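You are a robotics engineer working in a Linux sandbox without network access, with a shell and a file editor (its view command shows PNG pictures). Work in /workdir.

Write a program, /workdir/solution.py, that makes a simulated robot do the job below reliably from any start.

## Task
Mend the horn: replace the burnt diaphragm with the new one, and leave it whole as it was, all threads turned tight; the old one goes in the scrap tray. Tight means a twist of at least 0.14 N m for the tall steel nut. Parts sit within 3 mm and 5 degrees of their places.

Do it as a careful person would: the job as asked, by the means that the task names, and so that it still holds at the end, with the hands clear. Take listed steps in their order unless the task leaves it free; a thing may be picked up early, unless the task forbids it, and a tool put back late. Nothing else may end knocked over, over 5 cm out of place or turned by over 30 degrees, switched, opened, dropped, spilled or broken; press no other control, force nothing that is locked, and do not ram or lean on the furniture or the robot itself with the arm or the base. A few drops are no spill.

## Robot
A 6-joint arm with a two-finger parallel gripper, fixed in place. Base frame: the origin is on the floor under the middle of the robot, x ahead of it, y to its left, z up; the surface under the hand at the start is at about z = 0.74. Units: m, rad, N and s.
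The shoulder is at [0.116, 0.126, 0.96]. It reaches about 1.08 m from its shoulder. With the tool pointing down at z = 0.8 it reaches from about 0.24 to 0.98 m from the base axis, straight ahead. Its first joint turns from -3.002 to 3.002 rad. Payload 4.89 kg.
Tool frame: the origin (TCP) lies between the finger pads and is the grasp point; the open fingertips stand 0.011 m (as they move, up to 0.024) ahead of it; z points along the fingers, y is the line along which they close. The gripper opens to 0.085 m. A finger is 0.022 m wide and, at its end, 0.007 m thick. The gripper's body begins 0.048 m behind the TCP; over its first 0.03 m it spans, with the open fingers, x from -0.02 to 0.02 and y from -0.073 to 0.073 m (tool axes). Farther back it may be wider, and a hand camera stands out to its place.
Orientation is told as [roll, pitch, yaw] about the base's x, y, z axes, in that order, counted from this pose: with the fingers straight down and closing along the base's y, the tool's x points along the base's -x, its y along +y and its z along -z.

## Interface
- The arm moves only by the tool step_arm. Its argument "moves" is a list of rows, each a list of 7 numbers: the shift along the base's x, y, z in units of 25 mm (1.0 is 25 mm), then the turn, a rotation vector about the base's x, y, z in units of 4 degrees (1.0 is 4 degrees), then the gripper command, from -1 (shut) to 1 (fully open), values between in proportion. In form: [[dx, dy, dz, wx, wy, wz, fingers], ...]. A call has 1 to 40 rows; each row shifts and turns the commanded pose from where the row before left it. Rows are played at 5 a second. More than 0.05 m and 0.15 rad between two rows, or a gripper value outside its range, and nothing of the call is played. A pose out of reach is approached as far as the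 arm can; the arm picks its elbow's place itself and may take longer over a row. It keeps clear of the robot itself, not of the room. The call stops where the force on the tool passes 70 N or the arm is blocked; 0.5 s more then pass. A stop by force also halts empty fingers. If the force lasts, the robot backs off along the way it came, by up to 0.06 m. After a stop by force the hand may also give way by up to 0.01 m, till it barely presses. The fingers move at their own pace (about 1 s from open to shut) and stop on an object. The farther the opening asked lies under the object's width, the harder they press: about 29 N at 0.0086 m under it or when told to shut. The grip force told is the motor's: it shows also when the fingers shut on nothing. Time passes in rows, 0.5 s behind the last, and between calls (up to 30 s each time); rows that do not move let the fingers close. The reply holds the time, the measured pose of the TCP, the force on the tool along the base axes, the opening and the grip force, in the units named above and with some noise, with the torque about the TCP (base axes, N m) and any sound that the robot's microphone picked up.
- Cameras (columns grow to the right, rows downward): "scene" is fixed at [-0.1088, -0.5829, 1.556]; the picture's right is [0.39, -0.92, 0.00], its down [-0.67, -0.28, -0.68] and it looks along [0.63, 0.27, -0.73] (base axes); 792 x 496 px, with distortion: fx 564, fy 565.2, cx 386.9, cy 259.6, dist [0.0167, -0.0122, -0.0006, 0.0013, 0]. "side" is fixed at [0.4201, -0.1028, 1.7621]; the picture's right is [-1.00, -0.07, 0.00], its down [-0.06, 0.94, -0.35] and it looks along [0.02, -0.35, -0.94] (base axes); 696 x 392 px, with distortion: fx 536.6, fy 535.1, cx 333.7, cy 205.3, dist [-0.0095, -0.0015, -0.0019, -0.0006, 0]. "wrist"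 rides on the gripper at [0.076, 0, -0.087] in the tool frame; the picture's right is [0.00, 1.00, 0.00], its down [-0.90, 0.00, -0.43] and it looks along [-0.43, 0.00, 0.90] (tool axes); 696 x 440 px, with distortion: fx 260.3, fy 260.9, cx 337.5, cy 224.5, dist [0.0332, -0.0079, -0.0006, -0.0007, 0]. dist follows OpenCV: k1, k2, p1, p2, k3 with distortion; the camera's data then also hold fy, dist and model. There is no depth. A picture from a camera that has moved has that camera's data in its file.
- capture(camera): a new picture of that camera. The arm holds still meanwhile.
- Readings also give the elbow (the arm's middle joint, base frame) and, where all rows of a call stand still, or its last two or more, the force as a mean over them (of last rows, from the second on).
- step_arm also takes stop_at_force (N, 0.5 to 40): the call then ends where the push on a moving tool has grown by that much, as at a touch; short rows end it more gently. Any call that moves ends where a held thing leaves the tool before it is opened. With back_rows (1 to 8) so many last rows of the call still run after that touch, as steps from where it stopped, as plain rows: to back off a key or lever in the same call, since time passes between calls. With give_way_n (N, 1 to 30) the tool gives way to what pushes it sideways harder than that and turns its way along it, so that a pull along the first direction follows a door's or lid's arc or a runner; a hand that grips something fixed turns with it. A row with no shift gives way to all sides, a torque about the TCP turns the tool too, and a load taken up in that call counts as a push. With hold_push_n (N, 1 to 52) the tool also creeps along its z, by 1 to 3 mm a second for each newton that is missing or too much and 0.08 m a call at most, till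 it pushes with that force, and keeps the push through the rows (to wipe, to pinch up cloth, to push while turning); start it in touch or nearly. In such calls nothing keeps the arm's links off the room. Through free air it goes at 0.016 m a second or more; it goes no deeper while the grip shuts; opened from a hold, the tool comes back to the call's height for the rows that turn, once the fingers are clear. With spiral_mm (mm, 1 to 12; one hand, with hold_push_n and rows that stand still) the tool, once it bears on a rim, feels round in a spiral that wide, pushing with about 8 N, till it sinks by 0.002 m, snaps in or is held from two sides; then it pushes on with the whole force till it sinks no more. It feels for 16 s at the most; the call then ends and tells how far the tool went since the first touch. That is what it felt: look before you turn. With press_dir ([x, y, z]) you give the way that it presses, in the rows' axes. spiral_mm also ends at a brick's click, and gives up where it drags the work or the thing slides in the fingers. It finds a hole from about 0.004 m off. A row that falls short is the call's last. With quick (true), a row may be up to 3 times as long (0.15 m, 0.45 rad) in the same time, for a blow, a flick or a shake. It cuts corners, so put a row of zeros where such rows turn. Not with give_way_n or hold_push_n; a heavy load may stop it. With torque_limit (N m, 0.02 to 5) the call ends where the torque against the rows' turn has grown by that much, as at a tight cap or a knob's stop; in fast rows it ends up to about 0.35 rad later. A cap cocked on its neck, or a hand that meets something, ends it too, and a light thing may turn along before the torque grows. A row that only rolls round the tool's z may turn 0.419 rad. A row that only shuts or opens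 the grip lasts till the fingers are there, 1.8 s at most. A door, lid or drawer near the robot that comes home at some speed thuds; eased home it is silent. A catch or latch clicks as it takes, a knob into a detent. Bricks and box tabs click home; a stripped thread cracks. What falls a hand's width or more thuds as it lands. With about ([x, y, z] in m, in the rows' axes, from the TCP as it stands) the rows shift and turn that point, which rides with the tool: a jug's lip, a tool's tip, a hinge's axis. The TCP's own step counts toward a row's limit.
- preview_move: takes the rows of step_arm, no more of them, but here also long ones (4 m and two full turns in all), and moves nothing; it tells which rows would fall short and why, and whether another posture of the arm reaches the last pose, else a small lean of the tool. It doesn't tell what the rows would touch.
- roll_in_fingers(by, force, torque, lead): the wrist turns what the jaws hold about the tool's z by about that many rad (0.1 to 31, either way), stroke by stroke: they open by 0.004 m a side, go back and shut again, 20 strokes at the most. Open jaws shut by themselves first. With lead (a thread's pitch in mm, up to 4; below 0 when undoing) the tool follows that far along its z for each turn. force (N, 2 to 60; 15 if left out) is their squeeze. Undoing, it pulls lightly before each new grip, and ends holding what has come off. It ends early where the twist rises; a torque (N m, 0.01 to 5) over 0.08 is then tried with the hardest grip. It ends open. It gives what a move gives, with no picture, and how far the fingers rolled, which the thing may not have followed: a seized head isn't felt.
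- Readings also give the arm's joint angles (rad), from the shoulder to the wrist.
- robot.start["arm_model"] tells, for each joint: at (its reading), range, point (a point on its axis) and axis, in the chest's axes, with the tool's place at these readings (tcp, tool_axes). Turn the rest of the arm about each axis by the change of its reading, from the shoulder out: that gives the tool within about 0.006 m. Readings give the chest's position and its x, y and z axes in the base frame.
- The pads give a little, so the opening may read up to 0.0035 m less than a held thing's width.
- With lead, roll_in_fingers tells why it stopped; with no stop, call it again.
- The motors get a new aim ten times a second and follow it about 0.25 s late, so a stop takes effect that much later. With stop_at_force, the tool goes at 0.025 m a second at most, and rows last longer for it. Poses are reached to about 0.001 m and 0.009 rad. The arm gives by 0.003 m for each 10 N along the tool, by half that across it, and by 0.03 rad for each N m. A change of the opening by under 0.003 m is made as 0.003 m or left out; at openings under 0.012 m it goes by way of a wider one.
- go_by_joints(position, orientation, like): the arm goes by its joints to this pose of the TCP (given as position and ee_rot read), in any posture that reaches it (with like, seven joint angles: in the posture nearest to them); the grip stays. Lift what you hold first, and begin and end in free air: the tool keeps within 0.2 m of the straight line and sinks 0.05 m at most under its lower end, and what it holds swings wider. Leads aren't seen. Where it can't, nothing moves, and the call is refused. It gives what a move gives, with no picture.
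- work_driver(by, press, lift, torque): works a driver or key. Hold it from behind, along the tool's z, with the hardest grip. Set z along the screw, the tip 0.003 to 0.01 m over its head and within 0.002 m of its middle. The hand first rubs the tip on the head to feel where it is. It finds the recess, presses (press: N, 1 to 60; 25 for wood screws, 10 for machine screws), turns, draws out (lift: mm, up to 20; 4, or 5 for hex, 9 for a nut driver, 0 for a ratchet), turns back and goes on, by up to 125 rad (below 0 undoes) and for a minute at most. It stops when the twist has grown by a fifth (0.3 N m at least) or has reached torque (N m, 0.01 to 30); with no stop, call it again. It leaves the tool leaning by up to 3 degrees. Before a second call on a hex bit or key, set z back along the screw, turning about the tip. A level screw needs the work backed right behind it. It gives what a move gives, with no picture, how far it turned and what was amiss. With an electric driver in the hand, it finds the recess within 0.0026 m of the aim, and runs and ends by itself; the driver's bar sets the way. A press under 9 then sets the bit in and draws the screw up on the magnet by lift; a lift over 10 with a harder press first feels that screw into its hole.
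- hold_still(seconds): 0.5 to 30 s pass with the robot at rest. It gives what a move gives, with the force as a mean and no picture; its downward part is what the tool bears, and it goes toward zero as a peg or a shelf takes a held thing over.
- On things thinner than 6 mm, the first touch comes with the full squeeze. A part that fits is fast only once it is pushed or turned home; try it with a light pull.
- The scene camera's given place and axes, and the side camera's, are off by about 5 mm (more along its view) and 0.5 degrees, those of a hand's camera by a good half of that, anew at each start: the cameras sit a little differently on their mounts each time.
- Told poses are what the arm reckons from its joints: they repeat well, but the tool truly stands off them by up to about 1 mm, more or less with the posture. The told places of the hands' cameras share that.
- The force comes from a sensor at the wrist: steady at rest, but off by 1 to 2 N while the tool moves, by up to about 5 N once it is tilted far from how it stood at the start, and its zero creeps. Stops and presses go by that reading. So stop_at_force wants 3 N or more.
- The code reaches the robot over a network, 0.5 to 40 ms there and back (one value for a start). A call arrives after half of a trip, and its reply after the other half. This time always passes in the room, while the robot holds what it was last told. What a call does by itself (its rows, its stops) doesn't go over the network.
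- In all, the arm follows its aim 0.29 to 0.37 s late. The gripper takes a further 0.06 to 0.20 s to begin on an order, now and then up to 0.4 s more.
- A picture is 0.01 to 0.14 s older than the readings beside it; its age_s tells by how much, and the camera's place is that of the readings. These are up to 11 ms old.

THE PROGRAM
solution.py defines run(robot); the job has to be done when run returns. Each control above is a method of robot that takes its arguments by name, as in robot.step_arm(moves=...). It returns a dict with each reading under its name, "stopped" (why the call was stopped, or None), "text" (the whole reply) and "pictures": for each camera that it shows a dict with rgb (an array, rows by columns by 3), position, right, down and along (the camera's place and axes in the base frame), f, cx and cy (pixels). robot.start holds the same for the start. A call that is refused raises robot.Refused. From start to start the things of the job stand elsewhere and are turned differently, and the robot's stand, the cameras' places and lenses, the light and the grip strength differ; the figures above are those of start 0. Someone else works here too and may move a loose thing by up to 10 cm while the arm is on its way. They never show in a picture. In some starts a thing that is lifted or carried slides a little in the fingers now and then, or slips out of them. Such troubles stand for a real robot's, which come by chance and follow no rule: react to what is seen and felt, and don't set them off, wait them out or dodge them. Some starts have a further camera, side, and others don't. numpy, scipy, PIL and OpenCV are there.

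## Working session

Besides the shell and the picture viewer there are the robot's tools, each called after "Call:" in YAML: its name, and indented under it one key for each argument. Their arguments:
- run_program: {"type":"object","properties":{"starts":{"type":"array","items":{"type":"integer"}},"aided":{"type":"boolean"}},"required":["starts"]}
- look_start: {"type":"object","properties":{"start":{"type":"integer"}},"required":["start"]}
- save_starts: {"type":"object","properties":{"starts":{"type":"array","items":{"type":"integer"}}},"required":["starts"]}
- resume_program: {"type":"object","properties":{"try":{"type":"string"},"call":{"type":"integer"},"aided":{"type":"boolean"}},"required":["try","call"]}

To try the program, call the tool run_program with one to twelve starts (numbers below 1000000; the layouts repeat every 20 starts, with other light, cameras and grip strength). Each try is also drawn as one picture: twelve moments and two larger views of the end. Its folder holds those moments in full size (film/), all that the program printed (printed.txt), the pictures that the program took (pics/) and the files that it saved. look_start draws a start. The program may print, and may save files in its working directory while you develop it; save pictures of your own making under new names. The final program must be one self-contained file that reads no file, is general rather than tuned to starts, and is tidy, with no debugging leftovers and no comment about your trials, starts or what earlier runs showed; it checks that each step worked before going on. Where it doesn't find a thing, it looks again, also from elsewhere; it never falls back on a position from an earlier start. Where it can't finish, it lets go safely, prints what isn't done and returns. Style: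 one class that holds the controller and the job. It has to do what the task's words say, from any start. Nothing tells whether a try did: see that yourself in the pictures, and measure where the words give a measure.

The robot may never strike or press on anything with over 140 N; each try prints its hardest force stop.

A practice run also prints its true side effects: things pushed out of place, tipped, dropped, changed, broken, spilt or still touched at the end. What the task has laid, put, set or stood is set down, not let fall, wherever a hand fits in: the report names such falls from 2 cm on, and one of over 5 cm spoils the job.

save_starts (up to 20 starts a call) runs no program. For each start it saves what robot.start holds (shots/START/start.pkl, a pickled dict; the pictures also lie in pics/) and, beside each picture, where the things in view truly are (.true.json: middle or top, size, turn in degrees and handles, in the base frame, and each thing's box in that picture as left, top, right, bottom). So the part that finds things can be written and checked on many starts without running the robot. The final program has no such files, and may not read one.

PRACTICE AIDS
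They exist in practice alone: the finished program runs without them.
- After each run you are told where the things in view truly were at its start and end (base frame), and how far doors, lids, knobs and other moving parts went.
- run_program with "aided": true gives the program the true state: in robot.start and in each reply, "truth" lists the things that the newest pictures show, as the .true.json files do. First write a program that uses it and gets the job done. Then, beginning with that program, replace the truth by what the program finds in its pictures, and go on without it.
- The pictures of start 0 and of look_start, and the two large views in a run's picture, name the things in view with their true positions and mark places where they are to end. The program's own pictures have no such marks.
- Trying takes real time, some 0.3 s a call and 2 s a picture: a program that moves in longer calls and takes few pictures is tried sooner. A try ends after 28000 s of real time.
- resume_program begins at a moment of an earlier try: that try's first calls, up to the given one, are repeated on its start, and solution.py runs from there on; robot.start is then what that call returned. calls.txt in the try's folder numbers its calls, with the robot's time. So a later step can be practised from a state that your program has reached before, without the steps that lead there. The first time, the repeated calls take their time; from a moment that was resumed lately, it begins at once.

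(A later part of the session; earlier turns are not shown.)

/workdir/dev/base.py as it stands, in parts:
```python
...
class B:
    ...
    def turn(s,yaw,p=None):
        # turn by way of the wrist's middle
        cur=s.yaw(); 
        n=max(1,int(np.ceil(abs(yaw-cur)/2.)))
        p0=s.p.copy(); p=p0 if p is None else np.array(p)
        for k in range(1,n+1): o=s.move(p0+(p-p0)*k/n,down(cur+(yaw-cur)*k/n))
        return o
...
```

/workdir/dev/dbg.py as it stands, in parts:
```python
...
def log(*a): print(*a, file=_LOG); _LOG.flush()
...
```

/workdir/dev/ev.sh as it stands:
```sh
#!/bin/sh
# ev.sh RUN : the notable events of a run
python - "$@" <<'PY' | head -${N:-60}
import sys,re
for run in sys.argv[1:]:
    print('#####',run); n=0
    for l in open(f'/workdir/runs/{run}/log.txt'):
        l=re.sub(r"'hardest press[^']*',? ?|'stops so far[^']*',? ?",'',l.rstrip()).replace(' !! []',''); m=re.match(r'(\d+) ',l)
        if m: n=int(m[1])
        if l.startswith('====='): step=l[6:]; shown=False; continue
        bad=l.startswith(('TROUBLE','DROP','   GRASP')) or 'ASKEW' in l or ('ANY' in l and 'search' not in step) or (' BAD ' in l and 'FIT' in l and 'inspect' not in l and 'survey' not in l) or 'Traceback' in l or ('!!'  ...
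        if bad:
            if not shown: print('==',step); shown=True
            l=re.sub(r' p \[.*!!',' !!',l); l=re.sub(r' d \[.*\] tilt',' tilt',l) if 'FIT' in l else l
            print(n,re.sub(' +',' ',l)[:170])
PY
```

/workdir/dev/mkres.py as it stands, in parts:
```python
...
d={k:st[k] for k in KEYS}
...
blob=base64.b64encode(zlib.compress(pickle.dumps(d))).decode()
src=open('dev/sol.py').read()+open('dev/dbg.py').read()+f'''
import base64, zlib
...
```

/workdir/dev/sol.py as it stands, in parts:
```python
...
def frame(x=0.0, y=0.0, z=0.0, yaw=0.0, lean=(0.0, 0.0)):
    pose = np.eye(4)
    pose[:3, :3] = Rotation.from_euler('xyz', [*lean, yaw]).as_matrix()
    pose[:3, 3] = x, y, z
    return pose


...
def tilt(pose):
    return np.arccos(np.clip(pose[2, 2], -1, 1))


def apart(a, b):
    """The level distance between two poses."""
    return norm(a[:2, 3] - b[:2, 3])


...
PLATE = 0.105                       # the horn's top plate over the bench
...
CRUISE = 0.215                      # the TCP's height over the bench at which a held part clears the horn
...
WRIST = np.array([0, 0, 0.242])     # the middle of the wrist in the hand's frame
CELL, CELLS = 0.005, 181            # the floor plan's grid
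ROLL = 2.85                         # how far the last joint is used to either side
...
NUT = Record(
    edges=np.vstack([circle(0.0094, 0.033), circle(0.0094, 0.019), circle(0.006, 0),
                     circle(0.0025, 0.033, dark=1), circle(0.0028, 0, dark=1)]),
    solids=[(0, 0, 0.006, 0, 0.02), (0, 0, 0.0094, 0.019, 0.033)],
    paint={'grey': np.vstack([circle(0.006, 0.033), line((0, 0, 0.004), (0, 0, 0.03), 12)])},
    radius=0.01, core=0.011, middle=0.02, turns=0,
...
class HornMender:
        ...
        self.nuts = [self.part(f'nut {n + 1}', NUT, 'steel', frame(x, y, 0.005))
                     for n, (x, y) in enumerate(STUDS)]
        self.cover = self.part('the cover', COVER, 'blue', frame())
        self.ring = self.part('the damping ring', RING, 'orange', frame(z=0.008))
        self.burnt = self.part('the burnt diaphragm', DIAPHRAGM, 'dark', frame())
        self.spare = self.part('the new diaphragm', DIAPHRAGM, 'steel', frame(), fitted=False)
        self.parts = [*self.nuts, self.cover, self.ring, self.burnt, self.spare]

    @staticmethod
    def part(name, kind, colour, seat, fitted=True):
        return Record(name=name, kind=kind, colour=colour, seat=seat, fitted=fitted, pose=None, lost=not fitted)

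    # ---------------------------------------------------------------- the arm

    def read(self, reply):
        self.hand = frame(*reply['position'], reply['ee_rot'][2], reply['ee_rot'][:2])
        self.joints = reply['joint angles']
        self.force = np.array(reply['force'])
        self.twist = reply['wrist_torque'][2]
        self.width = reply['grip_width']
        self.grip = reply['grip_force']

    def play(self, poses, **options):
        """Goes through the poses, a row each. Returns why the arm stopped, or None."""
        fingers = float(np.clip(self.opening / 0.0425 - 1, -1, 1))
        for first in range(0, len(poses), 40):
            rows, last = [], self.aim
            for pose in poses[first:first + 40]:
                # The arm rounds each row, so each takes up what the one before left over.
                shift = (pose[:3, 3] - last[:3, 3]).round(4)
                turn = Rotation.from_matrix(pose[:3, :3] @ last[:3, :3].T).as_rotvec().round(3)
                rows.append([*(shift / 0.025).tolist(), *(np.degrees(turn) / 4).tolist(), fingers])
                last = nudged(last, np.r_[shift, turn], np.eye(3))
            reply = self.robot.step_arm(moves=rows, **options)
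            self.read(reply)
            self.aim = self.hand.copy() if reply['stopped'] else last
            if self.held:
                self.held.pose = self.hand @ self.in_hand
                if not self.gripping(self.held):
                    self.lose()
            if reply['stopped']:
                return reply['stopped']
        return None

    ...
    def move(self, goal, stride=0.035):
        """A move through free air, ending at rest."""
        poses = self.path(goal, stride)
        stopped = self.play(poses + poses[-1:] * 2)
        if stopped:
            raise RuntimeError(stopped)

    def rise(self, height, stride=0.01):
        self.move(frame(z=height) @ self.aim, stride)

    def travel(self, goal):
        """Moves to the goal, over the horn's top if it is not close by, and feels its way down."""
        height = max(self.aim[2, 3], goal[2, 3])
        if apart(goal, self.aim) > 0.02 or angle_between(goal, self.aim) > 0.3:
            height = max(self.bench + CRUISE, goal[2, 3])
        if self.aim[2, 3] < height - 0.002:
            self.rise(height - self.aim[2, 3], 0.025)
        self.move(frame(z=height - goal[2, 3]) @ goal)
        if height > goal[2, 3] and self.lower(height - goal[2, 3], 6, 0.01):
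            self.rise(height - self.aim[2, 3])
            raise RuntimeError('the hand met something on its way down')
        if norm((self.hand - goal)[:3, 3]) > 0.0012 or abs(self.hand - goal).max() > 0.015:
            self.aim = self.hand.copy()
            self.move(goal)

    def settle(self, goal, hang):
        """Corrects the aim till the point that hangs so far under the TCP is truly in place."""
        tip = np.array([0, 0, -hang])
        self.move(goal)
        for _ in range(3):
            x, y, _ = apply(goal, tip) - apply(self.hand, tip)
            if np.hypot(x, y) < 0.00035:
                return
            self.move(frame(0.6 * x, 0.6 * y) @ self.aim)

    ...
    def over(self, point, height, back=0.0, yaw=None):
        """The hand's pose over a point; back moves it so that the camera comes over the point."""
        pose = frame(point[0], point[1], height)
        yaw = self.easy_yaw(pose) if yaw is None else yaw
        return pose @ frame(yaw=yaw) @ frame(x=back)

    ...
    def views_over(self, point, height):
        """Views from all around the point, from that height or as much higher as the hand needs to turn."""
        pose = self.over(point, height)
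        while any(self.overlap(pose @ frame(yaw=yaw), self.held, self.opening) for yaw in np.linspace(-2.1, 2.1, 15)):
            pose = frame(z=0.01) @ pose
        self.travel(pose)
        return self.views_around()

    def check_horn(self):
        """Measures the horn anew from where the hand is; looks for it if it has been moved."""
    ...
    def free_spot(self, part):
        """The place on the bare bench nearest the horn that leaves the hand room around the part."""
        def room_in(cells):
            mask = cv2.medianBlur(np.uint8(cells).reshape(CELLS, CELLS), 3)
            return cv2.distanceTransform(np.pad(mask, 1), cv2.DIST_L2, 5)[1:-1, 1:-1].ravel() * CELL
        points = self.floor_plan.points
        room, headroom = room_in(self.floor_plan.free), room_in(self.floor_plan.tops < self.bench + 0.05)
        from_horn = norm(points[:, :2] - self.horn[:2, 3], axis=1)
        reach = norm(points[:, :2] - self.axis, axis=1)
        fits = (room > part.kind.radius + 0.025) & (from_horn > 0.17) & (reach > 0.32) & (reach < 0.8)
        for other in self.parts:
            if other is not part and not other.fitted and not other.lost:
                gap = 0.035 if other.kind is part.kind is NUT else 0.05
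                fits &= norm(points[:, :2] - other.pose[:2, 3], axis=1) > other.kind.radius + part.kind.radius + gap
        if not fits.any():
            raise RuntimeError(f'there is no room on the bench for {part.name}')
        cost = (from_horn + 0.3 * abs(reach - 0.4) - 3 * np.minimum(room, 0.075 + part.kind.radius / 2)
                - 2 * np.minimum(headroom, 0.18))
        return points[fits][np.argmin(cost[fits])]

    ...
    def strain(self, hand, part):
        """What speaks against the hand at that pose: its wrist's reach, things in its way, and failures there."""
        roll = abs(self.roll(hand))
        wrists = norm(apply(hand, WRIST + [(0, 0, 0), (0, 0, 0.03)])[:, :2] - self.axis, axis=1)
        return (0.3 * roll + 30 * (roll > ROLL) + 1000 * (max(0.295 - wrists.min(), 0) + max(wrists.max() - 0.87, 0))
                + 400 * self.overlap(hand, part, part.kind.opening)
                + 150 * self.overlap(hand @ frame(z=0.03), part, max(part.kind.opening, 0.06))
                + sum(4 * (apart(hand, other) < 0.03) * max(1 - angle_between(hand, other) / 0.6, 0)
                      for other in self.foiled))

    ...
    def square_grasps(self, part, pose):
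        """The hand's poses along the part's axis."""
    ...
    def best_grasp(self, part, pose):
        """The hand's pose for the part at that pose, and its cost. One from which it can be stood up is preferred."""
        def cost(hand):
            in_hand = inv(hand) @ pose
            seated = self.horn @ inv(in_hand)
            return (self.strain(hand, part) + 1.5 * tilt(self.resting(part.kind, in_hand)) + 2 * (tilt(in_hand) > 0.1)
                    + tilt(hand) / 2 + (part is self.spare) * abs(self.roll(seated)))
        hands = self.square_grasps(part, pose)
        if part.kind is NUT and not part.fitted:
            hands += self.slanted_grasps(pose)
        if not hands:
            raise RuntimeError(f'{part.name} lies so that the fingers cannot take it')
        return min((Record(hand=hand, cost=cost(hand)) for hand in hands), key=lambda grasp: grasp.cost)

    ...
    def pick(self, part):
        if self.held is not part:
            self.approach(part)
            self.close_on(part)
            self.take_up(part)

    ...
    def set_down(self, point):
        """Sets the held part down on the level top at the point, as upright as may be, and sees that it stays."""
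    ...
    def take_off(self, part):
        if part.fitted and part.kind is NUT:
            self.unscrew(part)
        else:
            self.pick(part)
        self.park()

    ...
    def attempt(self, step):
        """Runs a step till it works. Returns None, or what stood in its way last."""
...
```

```bash
cd /workdir; cut -c1-330 runs/040_start95/log.txt
```

```text
axis [0.06 0.  ] 0.13372126
['stopped', 'text', 'every row is in reach', 'truth', 'pictures'] every row is in reach
bearing 0.56 lean 0 yaw 0  0.300:ok 0.285:ok 0.270:X  would fall short: row 3 (row 3: the arm would meet the robot's body; short by 0.021 m and 0.0 rad; no clear posture reaches the last pose from here; it does with the tool turned by [-0.262, -0.017, 0.0] rad about the base axes)
bearing 0.56 lean 0 yaw 1.5  0.300:ok 0.285:ok 0.270:X  would fall short: row 3 (row 3: the arm would meet the robot's body; short by 0.016 m and 0.0 rad; no clear posture reaches the last pose from here; it does with the tool turned by [0.0, -0.262, 0.0] rad about the base axes)
bearing 0.56 lean 0.15 yaw 0  0.300:ok 0.285:ok 0.270:ok 0.250:ok 0.230:X  would fall short: row 3 (row 3: the arm would meet the robot's body; short by 0.024 m and 0.0 rad; no clear posture reaches the last pose from here; it does with the tool turned by [-0.262, 0.017, 0.035] rad about the base axes)
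bearing 0.56 lean 0.3 yaw 0  0.300:ok 0.285:ok 0.270:ok 0.250:ok 0.230:ok 0.210:ok 0.190:X  would fall short: row 3 (row 3: the arm would meet the robot's body; short by 0.025 m and 0.0 rad; no clear posture reaches the last pose from here; it does with the tool turned by [-0.244, 0.07, 0.052] rad about the base axes)
bearing 0.56 lean 0.5 yaw 0  0.300:ok 0.285:ok 0.270:ok 0.250:ok 0.230:ok 0.210:ok 0.190:ok 0.170:ok
bearing 0.56 lean 0.8 yaw 0  0.300:ok 0.285:ok 0.270:ok 0.250:ok 0.230:ok 0.210:ok 0.190:ok 0.170:ok
bearing 0.0 lean 0 yaw 0  0.300:ok 0.285:ok 0.270:X  would fall short: row 3 (row 3: the arm would meet the robot's body; short by 0.021 m and 0.0 rad; no clear posture reaches the last pose from here; it does with the tool turned by [-0.227, 0.122, 0.0] rad about the base axes)
bearing 0.0 lean 0 yaw 1.5  0.300:ok 0.285:ok 0.270:X  would fall short: row 3 (row 3: the arm would meet the robot's body; short by 0.016 m and 0.0 rad; no clear posture reaches the last pose from here; it does with the tool turned by [-0.14, -0.209, 0.0] rad about the base axes)
bearing 0.0 lean 0.15 yaw 0  0.300:ok 0.285:ok 0.270:ok 0.250:ok 0.230:X  would fall short: row 3 (row 3: the arm would meet the robot's body; short by 0.024 m and 0.0 rad; no clear posture reaches the last pose from here; it does with the tool turned by [-0.209, 0.157, 0.035] rad about the base axes)
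bearing 0.0 lean 0.3 yaw 0  0.300:ok 0.285:ok 0.270:ok 0.250:ok 0.230:ok 0.210:ok 0.190:X  would fall short: row 3 (row 3: the arm would meet the robot's body; short by 0.025 m and 0.0 rad; no clear posture reaches the last pose from here; it does with the tool turned by [-0.175, 0.192, 0.052] rad about the base axes)
bearing 0.0 lean 0.5 yaw 0  0.300:ok 0.285:ok 0.270:ok 0.250:ok 0.230:ok 0.210:ok 0.190:ok 0.170:ok
bearing 0.0 lean 0.8 yaw 0  0.300:ok 0.285:ok 0.270:ok 0.250:ok 0.230:ok 0.210:ok 0.190:ok 0.170:ok
bearing -0.6 lean 0 yaw 0  0.300:ok 0.285:ok 0.270:X  would fall short: row 3 (row 3: the arm would meet the robot's body; short by 0.021 m and 0.0 rad; no clear posture reaches the last pose from here; it does with the tool turned by [-0.122, 0.227, 0.0] rad about the base axes)
bearing -0.6 lean 0 yaw 1.5  0.300:ok 0.285:ok 0.270:X  would fall short: row 3 (row 3: the arm would meet the robot's body; short by 0.016 m and 0.0 rad; no clear posture reaches the last pose from here; it does with the tool turned by [-0.244, -0.105, 0.0] rad about the base axes)
bearing -0.6 lean 0.15 yaw 0  0.300:ok 0.285:ok 0.270:ok 0.250:ok 0.230:X  would fall short: row 3 (row 3: the arm would meet the robot's body; short by 0.024 m and 0.0 rad; no clear posture reaches the last pose from here; it does with the tool turned by [-0.087, 0.244, 0.035] rad about the base axes)
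bearing -0.6 lean 0.3 yaw 0  0.300:ok 0.285:ok 0.270:ok 0.250:ok 0.230:ok 0.210:ok 0.190:X  would fall short: row 3 (row 3: the arm would meet the robot's body; short by 0.03 m and 0.0 rad; no clear posture reaches the last pose from here; it does with the tool turned by [-0.035, 0.244, 0.052] rad about the base axes)
bearing -0.6 lean 0.5 yaw 0  0.300:ok 0.285:ok 0.270:ok 0.250:ok 0.230:ok 0.210:ok 0.190:ok 0.170:X  would fall short: row 2, 3 (row 2: the arm would meet the robot's body; short by 0.005 m and 0.0 rad; no clear posture reaches the last pose from here)
bearing -0.6 lean 0.8 yaw 0  0.300:ok 0.285:ok 0.270:ok 0.250:ok 0.230:ok 0.210:ok 0.190:ok 0.170:X  would fall short: row 3 (row 3: the arm would meet the robot's body; short by 0.026 m and 0.0 rad; no clear posture reaches the last pose from here; it does with the tool turned by [0.052, 0.471, 0.227] rad about the base axes)
bearing -1.1 lean 0 yaw 0  0.300:ok 0.285:ok 0.270:X  would fall short: row 3 (row 3: the arm would meet the robot's body; short by 0.021 m and 0.0 rad; no clear posture reaches the last pose from here; it does with the tool turned by [0.017, 0.262, 0.0] rad about the base axes)
bearing -1.1 lean 0 yaw 1.5  0.300:ok 0.285:X  would fall short: row 1, 2, 3 (row 1: the arm would meet the robot's body; short by 0.215 m and 0.122 rad; another posture of the arm reaches the last pose)
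bearing -1.1 lean 0.15 yaw 0  0.300:ok 0.285:ok 0.270:ok 0.250:X  would fall short: row 2, 3 (row 2: the arm would meet the robot's body; short by 0.015 m and 0.0 rad; no clear posture reaches the last pose from here)
bearing -1.1 lean 0.3 yaw 0  0.300:ok 0.285:ok 0.270:ok 0.250:X  would fall short: row 2, 3 (row 2: the arm would meet the robot's body; short by 0.011 m and 0.0 rad; no clear posture reaches the last pose from here)
bearing -1.1 lean 0.5 yaw 0  0.300:ok 0.285:ok 0.270:ok 0.250:X  would fall short: row 2, 3 (row 2: the arm would meet the robot's body; short by 0.005 m and 0.0 rad; no clear posture reaches the last pose from here)
bearing -1.1 lean 0.8 yaw 0  0.300:ok 0.285:ok 0.270:ok 0.250:X  would fall short: row 3 (row 3: the arm would meet the robot's body; short by 0.026 m and 0.0 rad; no clear posture reaches the last pose from here; it does with the tool turned by [0.052, 0.192, 0.157] rad about the base axes)
bearing 1.0 lean 0 yaw 0  0.300:ok 0.285:ok 0.270:X  would fall short: row 3 (row 3: the arm would meet the robot's body; short by 0.021 m and 0.0 rad; no clear posture reaches the last pose from here; it does with the tool turned by [-0.227, -0.122, 0.0] rad about the base axes)
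bearing 1.0 lean 0 yaw 1.5  0.300:ok 0.285:ok 0.270:X  would fall short: row 3 (row 3: the arm would meet the robot's body; short by 0.016 m and 0.0 rad; no clear posture reaches the last pose from here; it does with the tool turned by [0.105, -0.244, 0.0] rad about the base axes)
bearing 1.0 lean 0.15 yaw 0  0.300:ok 0.285:ok 0.270:ok 0.250:ok 0.230:X  would fall short: row 3 (row 3: the arm would meet the robot's body; short by 0.024 m and 0.0 rad; no clear posture reaches the last pose from here; it does with the tool turned by [-0.244, -0.087, 0.035] rad about the base axes)
bearing 1.0 lean 0.3 yaw 0  0.300:ok 0.285:ok 0.270:ok 0.250:ok 0.230:ok 0.210:ok 0.190:X  would fall short: row 2, 3 (row 2: the arm would meet the robot's body; short by 0.008 m and 0.0 rad; no clear posture reaches the last pose from here)
bearing 1.0 lean 0.5 yaw 0  0.300:ok 0.285:ok 0.270:ok 0.250:ok 0.230:ok 0.210:ok 0.190:X  would fall short: row 3 (row 3: the arm would meet the robot's body; short by 0.029 m and 0.0 rad; no clear posture reaches the last pose from here; it does with the tool turned by [-0.244, -0.035, 0.087] rad about the base axes)
bearing 1.0 lean 0.8 yaw 0  0.300:ok 0.285:ok 0.270:ok 0.250:ok 0.230:ok 0.210:ok 0.190:X  would fall short: row 3 (row 3: the arm would meet the robot's body; short by 0.016 m and 0.0 rad; no clear posture reaches the last pose from here; it does with the tool turned by [-0.227, -0.017, 0.14] rad about the base axes)
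```

```bash
cd /workdir && python - <<'E'
s=open('dev/sol.py').read()
def rep(a,b):
    global s
    assert s.count(a)==1,(s.count(a),a); s=s.replace(a,b)
rep("""CELL, CELLS = 0.005, 181 ""","""NEAR, FAR = 0.295, 0.87             # its least and greatest level distance from the first joint
CELL, CELLS = 0.005, 181 """)
rep("""            self.aim = self.hand.copy() if reply['stopped'] else last
""","""            self.aim = self.hand.copy() if reply['stopped'] or 'out of reach' in reply['text'] else last
""")
rep('''        """Views from all around the point, from that height or as much higher as the hand needs to turn."""
        pose = self.over(point, height)
''','''        """Views from all around the point, from that height or as much higher as the hand needs to turn.

        A point that the upright hand cannot get over is looked at from aside.
        """
        out = point[:2] - self.axis
        aside = out * (np.clip(norm(out), NEAR, FAR) / norm(out) - 1)
        pose = self.over(point[:2] + aside, height + norm(aside))
''')
rep("(reach > 0.32) & (reach < 0.8)","(reach > 0.335) & (reach < 0.8)")
rep("(max(0.295 - wrists.min(), 0) + max(wrists.max() - 0.87, 0))","(max(NEAR - wrists.min(), 0) + max(wrists.max() - FAR, 0))")
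rep('''    @staticmethod
    def slanted_grasps(pose):
''','''    @staticmethod
    def pitched_grasps(hands):
        """Those grasps pitched about the fingertips, either way, which gives the wrist more reach."""
        return [hand @ frame(z=-0.0185, lean=(0, 0.35 * side)) @ frame(x=-0.005 * side, z=0.02)
                for hand in hands for side in (-1, 1)]

    @staticmethod
    def slanted_grasps(pose):
''')
rep("""        if part.kind is NUT and not part.fitted:
            hands += self.slanted_grasps(pose)
""","""        if not part.fitted:
            hands += self.slanted_grasps(pose) if part.kind is NUT else self.pitched_grasps(hands)
""")
open('dev/sol.py','w').write(s)
E
awk 'length>120' dev/sol.py
cat > dev/e4.py <<'E'
def plant(d, part, r, bearing):
    """Sets the part down near the robot with a pitched hand, then forgets where."""
    best = d.best_grasp
    def forced(p, pose):
        hands = d.square_grasps(p, pose)
        hands = [h for h in d.slanted_grasps(pose) if 0.5 < tilt(h) < 0.7] if p.kind is NUT else d.pitched_grasps(hands)
        goal = frame(*(d.axis + r * np.array([np.cos(bearing), np.sin(bearing)])), d.bench)
        cost = lambda h: d.strain(h, p) + 3 * (h[2, 0] < 0)
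        return min((Record(hand=h, cost=cost(h)) for h in hands), key=lambda g: g.cost)
    d.best_grasp = forced; d.pick(part); del d.best_grasp
    old = d.horn @ frame(-0.2, 0, -PLATE)
    d.set_down(np.r_[d.axis + r * np.array([np.cos(bearing), np.sin(bearing)]), d.bench])
    log('DROP planted', part.name, part.pose[:3, 3]); d.rise(0.15, 0.025); part.pose = old; part.lost = True; d.foiled = []
def experiment(d):
    d.ring.lost = True
    d.attempt(lambda: d.take_off(d.ring))
    for part, r, bearing in ((d.ring, 0.225, 0.5), (d.cover, 0.235, 0.9), (d.nuts[0], 0.23, 0.2)):
        try: plant(d, part, r, bearing)
        except RuntimeError as e: log('TROUBLE plant', repr(e)); vars(d).pop('best_grasp', 0)
        d.attempt(partial(d.screw_on if part.kind is NUT else d.put_on, part))
E
python dev/mkres.py 038_start95 325 423 dev/e4.py
```

```text
[28, 51, 54, 113, 173, 233, 256, 279, 302, 325, 351, 378, 448, 512, 580, 596, 613, 636, 637]
```

Call:
resume_program:
  try: "037_start95"
  call: 423
  aided: true

```text
start 95: the program ran to its end; ended at 1426 s after 379 calls; force stops 0; side effects: none; picture: runs/041_start95/film.png
truly, at the start (base frame, m): new diaphragm middle [0.497, 0.1, 0.773], turned -68.0 degrees; blue rear cover middle [0.534, 0.26, 0.864], turned -90.0 degrees; tall steel nut middle [0.576, 0.26, 0.866], turned -90.0 degrees; tall steel nut middle [0.513, 0.297, 0.866], turned -90.0 degrees; tall steel nut middle [0.513, 0.224, 0.866], turned -90.0 degrees; scrap tray top [0.631, 0.039, 0.744], turned -81.0 degrees; green spares carton middle [0.497, 0.1, 0.752], turned -93.0 degrees; scrap tray middle [0.631, 0.039, 0.751], turned -81.0 degrees; horn body middle [0.534, 0.26, 0.799], turned -90.0 degrees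; horn tweeter leaflet middle [0.849, 0.131, 0.873], turned -93.0 degrees; blue relay middle [0.566, -0.202, 0.753], turned -98.0 degrees; black thumb nut middle [0.516, -0.208, 0.75], turned -90.0 degrees
truly, at the end (base frame, m): new diaphragm middle [0.534, 0.26, 0.851], turned -90.0 degrees; orange damping ring middle [0.534, 0.26, 0.858], turned 171.0 degrees; blue rear cover middle [0.534, 0.26, 0.864], turned 150.0 degrees; tall steel nut middle [0.576, 0.26, 0.866], turned -39.0 degrees; tall steel nut middle [0.374, 0.199, 0.756], turned -135.0 degrees; tall steel nut middle [0.373, 0.319, 0.756], turned -115.0 degrees; burnt diaphragm middle [0.631, 0.038, 0.753], turned -100.0 degrees; scrap tray top [0.631, 0.039, 0.744], turned -81.0 degrees; horn body middle [0.534, 0.26, 0.799], turned -90.0 degrees; green spares carton middle [0.497, 0.1, 0.752], turned -93.0 degrees; scrap tray middle [0.631, 0.039, 0.751], turned -81.0 degrees; horn tweeter leaflet middle [0.849, 0.131, 0.873], turned -93.0 degrees
```

```bash
cd /workdir; N=70 sh dev/ev.sh 041_start95
```

```text
##### 041_start95
== <lambda> []
434  ANY high: 1
445  ANY close merit 0.88 the damping ring at [289. 146. 745.] tilt 1 true ([0.289, 0.146, 0.745], 0)
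445  GRASP the damping ring at [-245.19 -112.84 -105. ] tilt 0 cost 2.2 lean 0.35 roll 0.1 overlap 0.0000
456  INHAND damping true [ 4.08 -0.21 -20.02] yaw -11 tilt 1 before [ 4.95 0.02 -20.13] after [ 4.41 0.37 -20.13] yaw 1.0 tilt 20.2 ASKEW
462  INHAND damping true [ 4.62 -0.26 -19.72] yaw -12 tilt 0 before [ 4.41 0.37 -20.13] after [ 4.29 0.01 -20.13] yaw -0.1 tilt 20.2 ASKEW
479  INHAND damping true [ -4.22 -0.46 -20.27] yaw 33 tilt 0 before [ -4.58 0.03 -20.03] after [ -4.49 -0.38 -20.03] yaw -1.9 tilt 19.9 ASKEW
483  INHAND damping true [ -4.44 0.48 -20.61] yaw 34 tilt 0 before [ -4.49 -0.38 -20.03] after [ -4.43 -0.06 -20.03] yaw 0.1 tilt 19.9 ASKEW
489 DROP planted the damping ring [0.26 0.11 0.74]
== put_on ['the damping ring']
502  ANY high: 1
513  ANY close merit 0.88 the damping ring at [257. 107. 745.] tilt 1 true ([0.257, 0.107, 0.745], 0)
513  GRASP the damping ring at [-277.25 -151.27 -105. ] tilt 0 cost 2.2 lean 0.35 roll -0.1 overlap 0.0000
524  INHAND damping true [ 4.13 -0.13 -20.75] yaw -97 tilt 0 before [ 4.52 0. -19.97] after [ 4.45 -0.02 -19.97] yaw 0.0 tilt 20.2 ASKEW
530  INHAND damping true [ 4.76 -0.36 -20.1 ] yaw -98 tilt 0 before [ 4.45 -0.02 -19.97] after [ 4.25 0.08 -19.97] yaw -0.0 tilt 20.2 ASKEW
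570  INHAND cover true [ -7.8 -0.69 -30.99] yaw -1 tilt 0 before [ -9.1 0.04 -30.84] after [ -8.26 0.21 -30.84] yaw -0.9 tilt 19.8 ASKEW
572 572 1016.8 play<move<travel<set_down 20 !! ["out of reach, approached as far as the arm can: row 17 (row 17: the arm would meet the robot's body; short by 0.004 m and 0.0
575  INHAND cover true [ -8.36 -0.16 -32.38] yaw -1 tilt 0 before [ -8.26 0.21 -30.84] after [ -8.39 -0.6 -30.84] yaw -0.4 tilt 19.8 ASKEW
581 DROP planted the cover [0.21 0.18 0.74]
582 582 1034.7 play<move<rise<plant 9 !! ["out of reach, approached as far as the arm can: row 6 (row 6: the arm would meet the robot's body; short by 0.013 m and 0.0 rad)"]
== put_on ['the cover']
584 584 1036.8 play<move<rise<travel 7 !! ["out of reach, approached as far as the arm can: row 1 (row 1: the arm would meet the robot's body; short by 0.023 m and 0.0 rad)"]
585 585 1037.6 play<move<travel<views_over 21 !! ["out of reach, approached as far as the arm can: row 1 (row 1: the arm would meet the robot's body; short by 0.011 m and 0.1
586 586 1038.4 play<move<travel<views_over 21 !! ["out of reach, approached as far as the arm can: row 1 (row 1: the arm would meet the robot's body; short by 0.012 m and 0.1
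587 587 1039.2 play<spin<views_around<views_over 11 !! ["out of reach, approached as far as the arm can: row 1 (row 1: the arm would meet the robot's body; short by 0.0 m and
595  ANY high: 1
596 596 1051.9 play<move<rise<travel 3 !! ["out of reach, approached as far as the arm can: row 1 (row 1: the arm would meet the robot's body; short by 0.017 m and 0.0 rad)"]
607  ANY close merit 0.67 the cover at [207. 183. 748.] tilt 0 true ([0.207, 0.184, 0.759], 0)
607  GRASP the cover at [-326.83 -74.12 -105. ] tilt 0 cost 2.2 lean 0.35 roll 0.0 overlap 0.0000
618  INHAND cover true [ 8.86 0.12 -31.57] yaw -121 tilt 0 before [ 9.12 -0.09 -30.84] after [ 9.11 0.03 -30.84] yaw 0.0 tilt 19.9 ASKEW
624  INHAND cover true [ 8.8 -0.88 -30.44] yaw -120 tilt 1 before [ 9.11 0.03 -30.84] after [ 9.25 0.24 -30.84] yaw -0.0 tilt 19.9 ASKEW
672  INHAND steel nut true [ -6.2 -0.86 -26.15] yaw -34 tilt 1 before [ -6.82 0.03 -25.36] after [ -6.59 0.2 -25.36] yaw 25.7 tilt 34.3 ASKEW
676  INHAND steel nut true [ -6.66 0.21 -26.55] yaw -33 tilt 1 before [ -6.59 0.2 -25.36] after [ -6.58 -0.47 -25.36] yaw 25.7 tilt 34.3 ASKEW
682 DROP planted nut 1 [0.28 0.04 0.74]
== screw_on ['nut 1']
695  ANY high: 1
706  ANY close merit 0.75 nut 1 at [285. 44. 761.] tilt 1 true ([0.285, 0.045, 0.756], 0)
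706  GRASP nut 1 at [-250.52 -213.47 -105. ] tilt 0 cost 2.3 lean 0.60 roll 0.0 overlap 0.0000
717  INHAND steel nut true [ 7.75 -0.01 -26.29] yaw -123 tilt 0 before [ 7.44 0.03 -26.14] after [ 6.98 -0.29 -26.14] yaw 28.9 tilt 34.2 ASKEW
723  INHAND steel nut true [ 7.43 -0.39 -25.66] yaw -122 tilt 1 before [ 6.98 -0.29 -26.14] after [ 7.46 -0.18 -26.14] yaw 28.9 tilt 34.2 ASKEW
```

```bash
cd /workdir; grep -E "^(57[0-9]|58[0-9]|59[0-9]|60[0-9]|61[0-9]|62[0-2]) " runs/041_start95/log.txt | grep -v CAPTURE | sed -e "s/out of reach, approached as far as the arm can: //; s/the arm would meet the robot's body; //; s/ F \[.*w / w /" | cut -c1-190
```

```text
571 1012.8 play<move<rise<travel 8 p [0.5023, 0.4344, 0.9553] r [0.002, -0.346, 0.576] q -0.021 w 0.03 27.7
572 1016.8 play<move<travel<set_down 20 p [0.2259, 0.203, 0.955] r [-0.002, -0.344, -1.641] q 2.283 w 17: short by 0.004 m and 0.017 rad)"]
573 1023.3 play<feel<lower<travel 15 p [0.226, 0.203, 0.8096] r [-0.002, -0.344, -1.639] q 2.281 w 0.03 27.3
574 1024.7 play<move<travel<set_down 4 p [0.2067, 0.187, 0.8083] r [0.005, -0.345, -1.8] q 2.407 w 0.03 27.9
576 1026.2 play<move<set_down<plant 4 p [0.2075, 0.1863, 0.8023] r [0.005, -0.346, -1.808] q 2.41 w 0.03 27.9
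577 1028.8 play<feel<lower<set_down 15 p [0.2074, 0.1867, 0.792] r [0.005, -0.344, -1.808] q 2.412 w lies on the row's line, as far along as the tool got"]
578 1030.0 play<fingers<let_go<set_down 1 p [0.2074, 0.1867, 0.792] r [0.005, -0.344, -1.808] q 2.41 w 0.0459 0.0
579 1031.8 play<move<rise<let_go 6 p [0.207, 0.1866, 0.8217] r [0.005, -0.344, -1.808] q 2.412 w 0.0459 0.1
580 1032.8 play<fingers<set_down<plant 1 p [0.207, 0.1866, 0.8217] r [0.005, -0.344, -1.808] q 2.412 w 0.0599 0.0
582 1034.7 play<move<rise<plant 9 p [0.2072, 0.1868, 0.9371] r [0.005, -0.344, -1.808] q 2.412 w 6: short by 0.013 m and 0.0 rad)"]
583 1035.9 play<fingers<search<search 1 p [0.2072, 0.1868, 0.9371] r [0.005, -0.344, -1.808] q 2.412 w 0.0851 0.1
584 1036.8 play<move<rise<travel 7 p [0.2072, 0.1868, 0.9371] r [0.005, -0.344, -1.808] q 2.412 w 1: short by 0.023 m and 0.0 rad)"]
585 1037.6 play<move<travel<views_over 21 p [0.2072, 0.1868, 0.9371] r [0.005, -0.344, -1.799] q 2.405 w 1: short by 0.011 m and 0.105 rad)"]
586 1038.4 play<move<travel<views_over 21 p [0.2072, 0.1868, 0.9371] r [0.005, -0.344, -1.799] q 2.405 w 1: short by 0.012 m and 0.122 rad)"]
587 1039.2 play<spin<views_around<views_over 11 p [0.2072, 0.1869, 0.937] r [-0.084, -0.337, -1.529] q 2.152 w 1: short by 0.0 m and 0.157 rad)"]
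588 1040.2 play<views_around<views_over<search 2 p [0.2072, 0.1869, 0.9371] r [-0.084, -0.337, -1.531] q 2.155 w 0.0851 0.0
590 1041.1 play<spin<views_around<views_over 1 p [0.2073, 0.1869, 0.937] r [-0.105, -0.328, -1.475] q 2.096 w 0.0851 0.0
591 1042.1 play<views_around<views_over<search 2 p [0.2073, 0.1869, 0.937] r [-0.105, -0.328, -1.475] q 2.098 w 0.0851 0.1
593 1044.0 play<spin<views_around<views_over 6 p [0.2077, 0.1871, 0.9372] r [-0.237, 0.255, 0.581] q -0.007 w 0.0851 0.1
594 1045.0 play<views_around<views_over<search 2 p [0.2077, 0.1871, 0.9371] r [-0.237, 0.255, 0.579] q -0.003 w 0.0851 0.1
596 1051.9 play<move<rise<travel 3 p [0.2078, 0.1872, 0.9381] r [-0.237, 0.255, 0.579] q -0.003 w 1: short by 0.017 m and 0.0 rad)"]
597 1053.7 play<move<travel<views_over 6 p [0.2436, 0.2301, 0.9557] r [-0.003, -0.002, 0.426] q 0.002 w 0.0851 0.0
598 1057.8 play<feel<lower<travel 9 p [0.2435, 0.2303, 0.8689] r [-0.005, -0.002, 0.426] q 0.003 w 0.0851 0.0
599 1058.6 play<spin<views_around<views_over 1 p [0.2435, 0.2304, 0.869] r [-0.005, -0.001, 0.436] q -0.007 w 0.0851 0.1
600 1059.6 play<views_around<views_over<search 2 p [0.2435, 0.2304, 0.8689] r [-0.005, -0.002, 0.434] q -0.005 w 0.0851 0.0
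602 1061.5 play<spin<views_around<views_over 6 p [0.2436, 0.2302, 0.8689] r [-0.005, -0.005, -1.677] q 2.103 w 0.0851 0.0
603 1062.5 play<views_around<views_over<search 2 p [0.2436, 0.2302, 0.8689] r [-0.005, -0.005, -1.674] q 2.1 w 0.0851 0.1
605 1065.3 play<spin<views_around<views_over 11 p [0.2434, 0.2305, 0.8688] r [-0.002, -0.005, 2.534] q -2.114 w 0.0851 0.1
606 1066.4 play<views_around<views_over<search 2 p [0.2434, 0.2305, 0.8688] r [-0.002, -0.005, 2.531] q -2.11 w 0.0851 0.0
608 1069.2 play<move<rise<travel 6 p [0.2433, 0.2303, 0.9557] r [-0.005, -0.003, 2.531] q -2.11 w 0.0599 0.1
609 1074.0 play<move<travel<approach 21 p [0.2188, 0.1866, 0.9553] r [-0.005, 0.347, 0.278] q 0.01 w 0.0599 0.0
610 1080.1 play<feel<lower<travel 14 p [0.2185, 0.1861, 0.8188] r [-0.005, 0.347, 0.278] q 0.009 w 0.0599 0.0
611 1080.9 play<fingers<approach<pick 1 p [0.2185, 0.1861, 0.8189] r [-0.005, 0.347, 0.278] q 0.009 w 0.0599 0.1
613 1082.3 play<move<approach<pick 3 p [0.2175, 0.1866, 0.8168] r [-0.005, 0.347, 0.278] q 0.012 w 0.0459 0.1
614 1084.5 play<feel<approach<pick 8 p [0.2087, 0.1846, 0.791] r [-0.005, 0.347, 0.278] q 0.012 w 0.0459 0.1
615 1086.5 play<fingers<close_on<pick 1 p [0.2086, 0.1846, 0.7911] r [-0.005, 0.347, 0.278] q 0.012 w 0.03 28.3
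616 1088.9 play<feel<take_up<pick 9 p [0.2113, 0.1846, 0.7985] r [-0.005, 0.347, 0.278] q 0.01 w 0.03 28.0
617 1090.5 play<move<take_up<pick 5 p [0.2153, 0.1857, 0.8097] r [-0.005, 0.347, 0.278] q 0.01 w 0.03 28.1
619 1092.9 play<move<rise<travel 8 p [0.215, 0.1859, 0.9552] r [-0.005, 0.347, 0.278] q 0.012 w 0.03 28.5
620 1096.3 play<move<travel<park 14 p [0.525, 0.462, 0.9552] r [-0.002, -0.002, 0.581] q -0.003 w 0.03 28.0
622 1098.0 play<move<travel<set_down 5 p [0.493, 0.4418, 0.9554] r [-0.023, 0.344, 0.576] q 0.009 w 0.03 27.6
```

```bash
cd /workdir && python - <<'E'
s=open('dev/sol.py').read()
def rep(a,b):
    global s
    assert s.count(a)==1,(s.count(a),a); s=s.replace(a,b)
rep("""        self.move(frame(z=height - goal[2, 3]) @ goal)
        if height > goal[2, 3] and""","""        above = frame(z=height - goal[2, 3]) @ goal
        self.move(above)
        if apart(self.hand, above) > 0.01 and height >= self.bench + CRUISE:
            self.detour(above)
        if height > goal[2, 3] and""")
rep('''    def settle(self, goal, hang):
''','''    def detour(self, goal):
        """Goes to the goal by way of easier reach, where the straight way fell short."""
        for pose in (self.aim, goal):
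            out = pose[:2, 3] - self.axis
            self.move(frame(*out * (np.clip(norm(out), 0.33, 0.8) / norm(out) - 1), goal[2, 3] - pose[2, 3]) @ pose)
        self.move(goal)

    def settle(self, goal, hang):
''')
open('dev/sol.py','w').write(s)
E
awk 'length>120' dev/sol.py
python dev/mkres.py 038_start95 325 423 dev/e4.py
```

```text
[28, 51, 54, 113, 173, 233, 256, 279, 302, 325, 351, 378, 448, 512, 580, 596, 613, 636, 637]
```

Call:
resume_program:
  try: "037_start95"
  call: 423
  aided: true

```text
start 95: the program ran to its end; ended at 1439 s after 376 calls; force stops 0; side effects: none; picture: runs/042_start95/film.png
truly, at the start (base frame, m): new diaphragm middle [0.497, 0.1, 0.773], turned -68.0 degrees; blue rear cover middle [0.534, 0.26, 0.864], turned -90.0 degrees; tall steel nut middle [0.576, 0.26, 0.866], turned -90.0 degrees; tall steel nut middle [0.513, 0.297, 0.866], turned -90.0 degrees; tall steel nut middle [0.513, 0.224, 0.866], turned -90.0 degrees; scrap tray top [0.631, 0.039, 0.744], turned -81.0 degrees; green spares carton middle [0.497, 0.1, 0.752], turned -93.0 degrees; scrap tray middle [0.631, 0.039, 0.751], turned -81.0 degrees; horn body middle [0.534, 0.26, 0.799], turned -90.0 degrees; horn tweeter leaflet middle [0.849, 0.131, 0.873], turned -93.0 degrees; blue relay middle [0.566, -0.202, 0.753], turned -98.0 degrees; black thumb nut middle [0.516, -0.208, 0.75], turned -90.0 degrees
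truly, at the end (base frame, m): new diaphragm middle [0.534, 0.26, 0.851], turned -89.0 degrees; orange damping ring middle [0.533, 0.26, 0.858], turned 175.0 degrees; blue rear cover middle [0.534, 0.259, 0.864], turned 150.0 degrees; tall steel nut middle [0.576, 0.26, 0.866], turned -60.0 degrees; tall steel nut middle [0.374, 0.199, 0.756], turned -135.0 degrees; tall steel nut middle [0.373, 0.319, 0.756], turned -115.0 degrees; burnt diaphragm middle [0.631, 0.038, 0.753], turned -100.0 degrees; scrap tray top [0.631, 0.039, 0.744], turned -81.0 degrees; horn body middle [0.534, 0.26, 0.799], turned -90.0 degrees; green spares carton middle [0.497, 0.1, 0.752], turned -93.0 degrees; scrap tray middle [0.631, 0.039, 0.751], turned -81.0 degrees; horn tweeter leaflet middle [0.849, 0.131, 0.873], turned -93.0 degrees
```

```bash
cd /workdir; N=70 sh dev/ev.sh 042_start95 | grep -v INHAND; grep detour runs/042_start95/log.txt | sed -e "s/out of reach, approached as far as the arm can: //; s/the arm would meet the robot's body; //; s/ F \[.*w / w /" | cut -c1-190; cp dev/sol.py solution.py
```

```text
##### 042_start95
== <lambda> []
434  ANY high: 1
445  ANY close merit 0.87 the damping ring at [289. 145. 745.] tilt 1 true ([0.289, 0.146, 0.745], 0)
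445  GRASP the damping ring at [-245.2 -112.92 -105. ] tilt 0 cost 2.2 lean 0.35 roll 0.1 overlap 0.0000
489 DROP planted the damping ring [0.26 0.11 0.74]
== put_on ['the damping ring']
502  ANY high: 1
513  ANY close merit 0.87 the damping ring at [257. 107. 745.] tilt 0 true ([0.257, 0.107, 0.745], 0)
513  GRASP the damping ring at [-277.61 -151.09 -105. ] tilt 0 cost 2.2 lean 0.35 roll -0.1 overlap 0.0000
575 575 1020.9 play<move<travel<set_down 20 !! ["out of reach, approached as far as the arm can: row 17 (row 17: the arm would meet the robot's body; short by 0.004 m and 0.0
578 578 1024.9 play<move<detour<travel 5 !! ["out of reach, approached as far as the arm can: row 3 (row 3: the arm would meet the robot's body; short by 0.015 m and 0.0 rad)
587 DROP planted the cover [0.21 0.18 0.74]
588 588 1042.9 play<move<rise<plant 9 !! ["out of reach, approached as far as the arm can: row 6 (row 6: the arm would meet the robot's body; short by 0.013 m and 0.0 rad)"]
== put_on ['the cover']
590 590 1045.0 play<move<rise<travel 7 !! ["out of reach, approached as far as the arm can: row 1 (row 1: the arm would meet the robot's body; short by 0.023 m and 0.0 rad)"]
591 591 1045.8 play<move<travel<views_over 21 !! ["out of reach, approached as far as the arm can: row 1 (row 1: the arm would meet the robot's body; short by 0.012 m and 0.1
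603  ANY high: 1
614  ANY close merit 0.66 the cover at [207. 184. 748.] tilt 0 true ([0.207, 0.185, 0.759], 0)
614  GRASP the cover at [-326.78 -73.31 -105. ] tilt 0 cost 2.2 lean 0.35 roll -0.0 overlap 0.0000
689 DROP planted nut 1 [0.28 0.04 0.74]
== screw_on ['nut 1']
702  ANY high: 1
713  ANY close merit 0.76 nut 1 at [285. 44. 761.] tilt 1 true ([0.285, 0.045, 0.756], 0)
713  GRASP nut 1 at [-250.43 -213.88 -105. ] tilt 0 cost 2.2 lean 0.30 roll -0.2 overlap 0.0000
576 1022.3 play<move<detour<travel 4 p [0.2685, 0.2555, 0.9553] r [0.002, -0.347, -1.641] q 2.337 w 0.03 27.3
577 1023.7 play<move<detour<travel 4 p [0.2634, 0.2601, 0.955] r [0.005, -0.347, -1.8] q 2.487 w 0.03 27.9
578 1024.9 play<move<detour<travel 5 p [0.2157, 0.1996, 0.9556] r [0.003, -0.347, -1.798] q 2.426 w 3: short by 0.015 m and 0.0 rad)"]
592 1047.8 play<move<detour<travel 7 p [0.264, 0.26, 1.0498] r [0.005, -0.347, -1.798] q 2.487 w 0.0851 0.1
593 1052.6 play<move<detour<travel 21 p [0.3607, 0.2938, 1.0498] r [0.0, 0.0, 0.447] q 0.002 w 0.0851 0.0
594 1053.8 play<move<detour<travel 3 p [0.3607, 0.2938, 1.0499] r [0.0, 0.0, 0.447] q 0.002 w 0.0851 0.1
```

```bash
cd /workdir && cp dev/sol.py solution.py && cp dev/sol.py dev/sol_v10.py && python -c "import ast;ast.parse(open('solution.py').read())" && diff dev/sol_v9.py solution.py | grep -c '^>'
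```

```text
30
```

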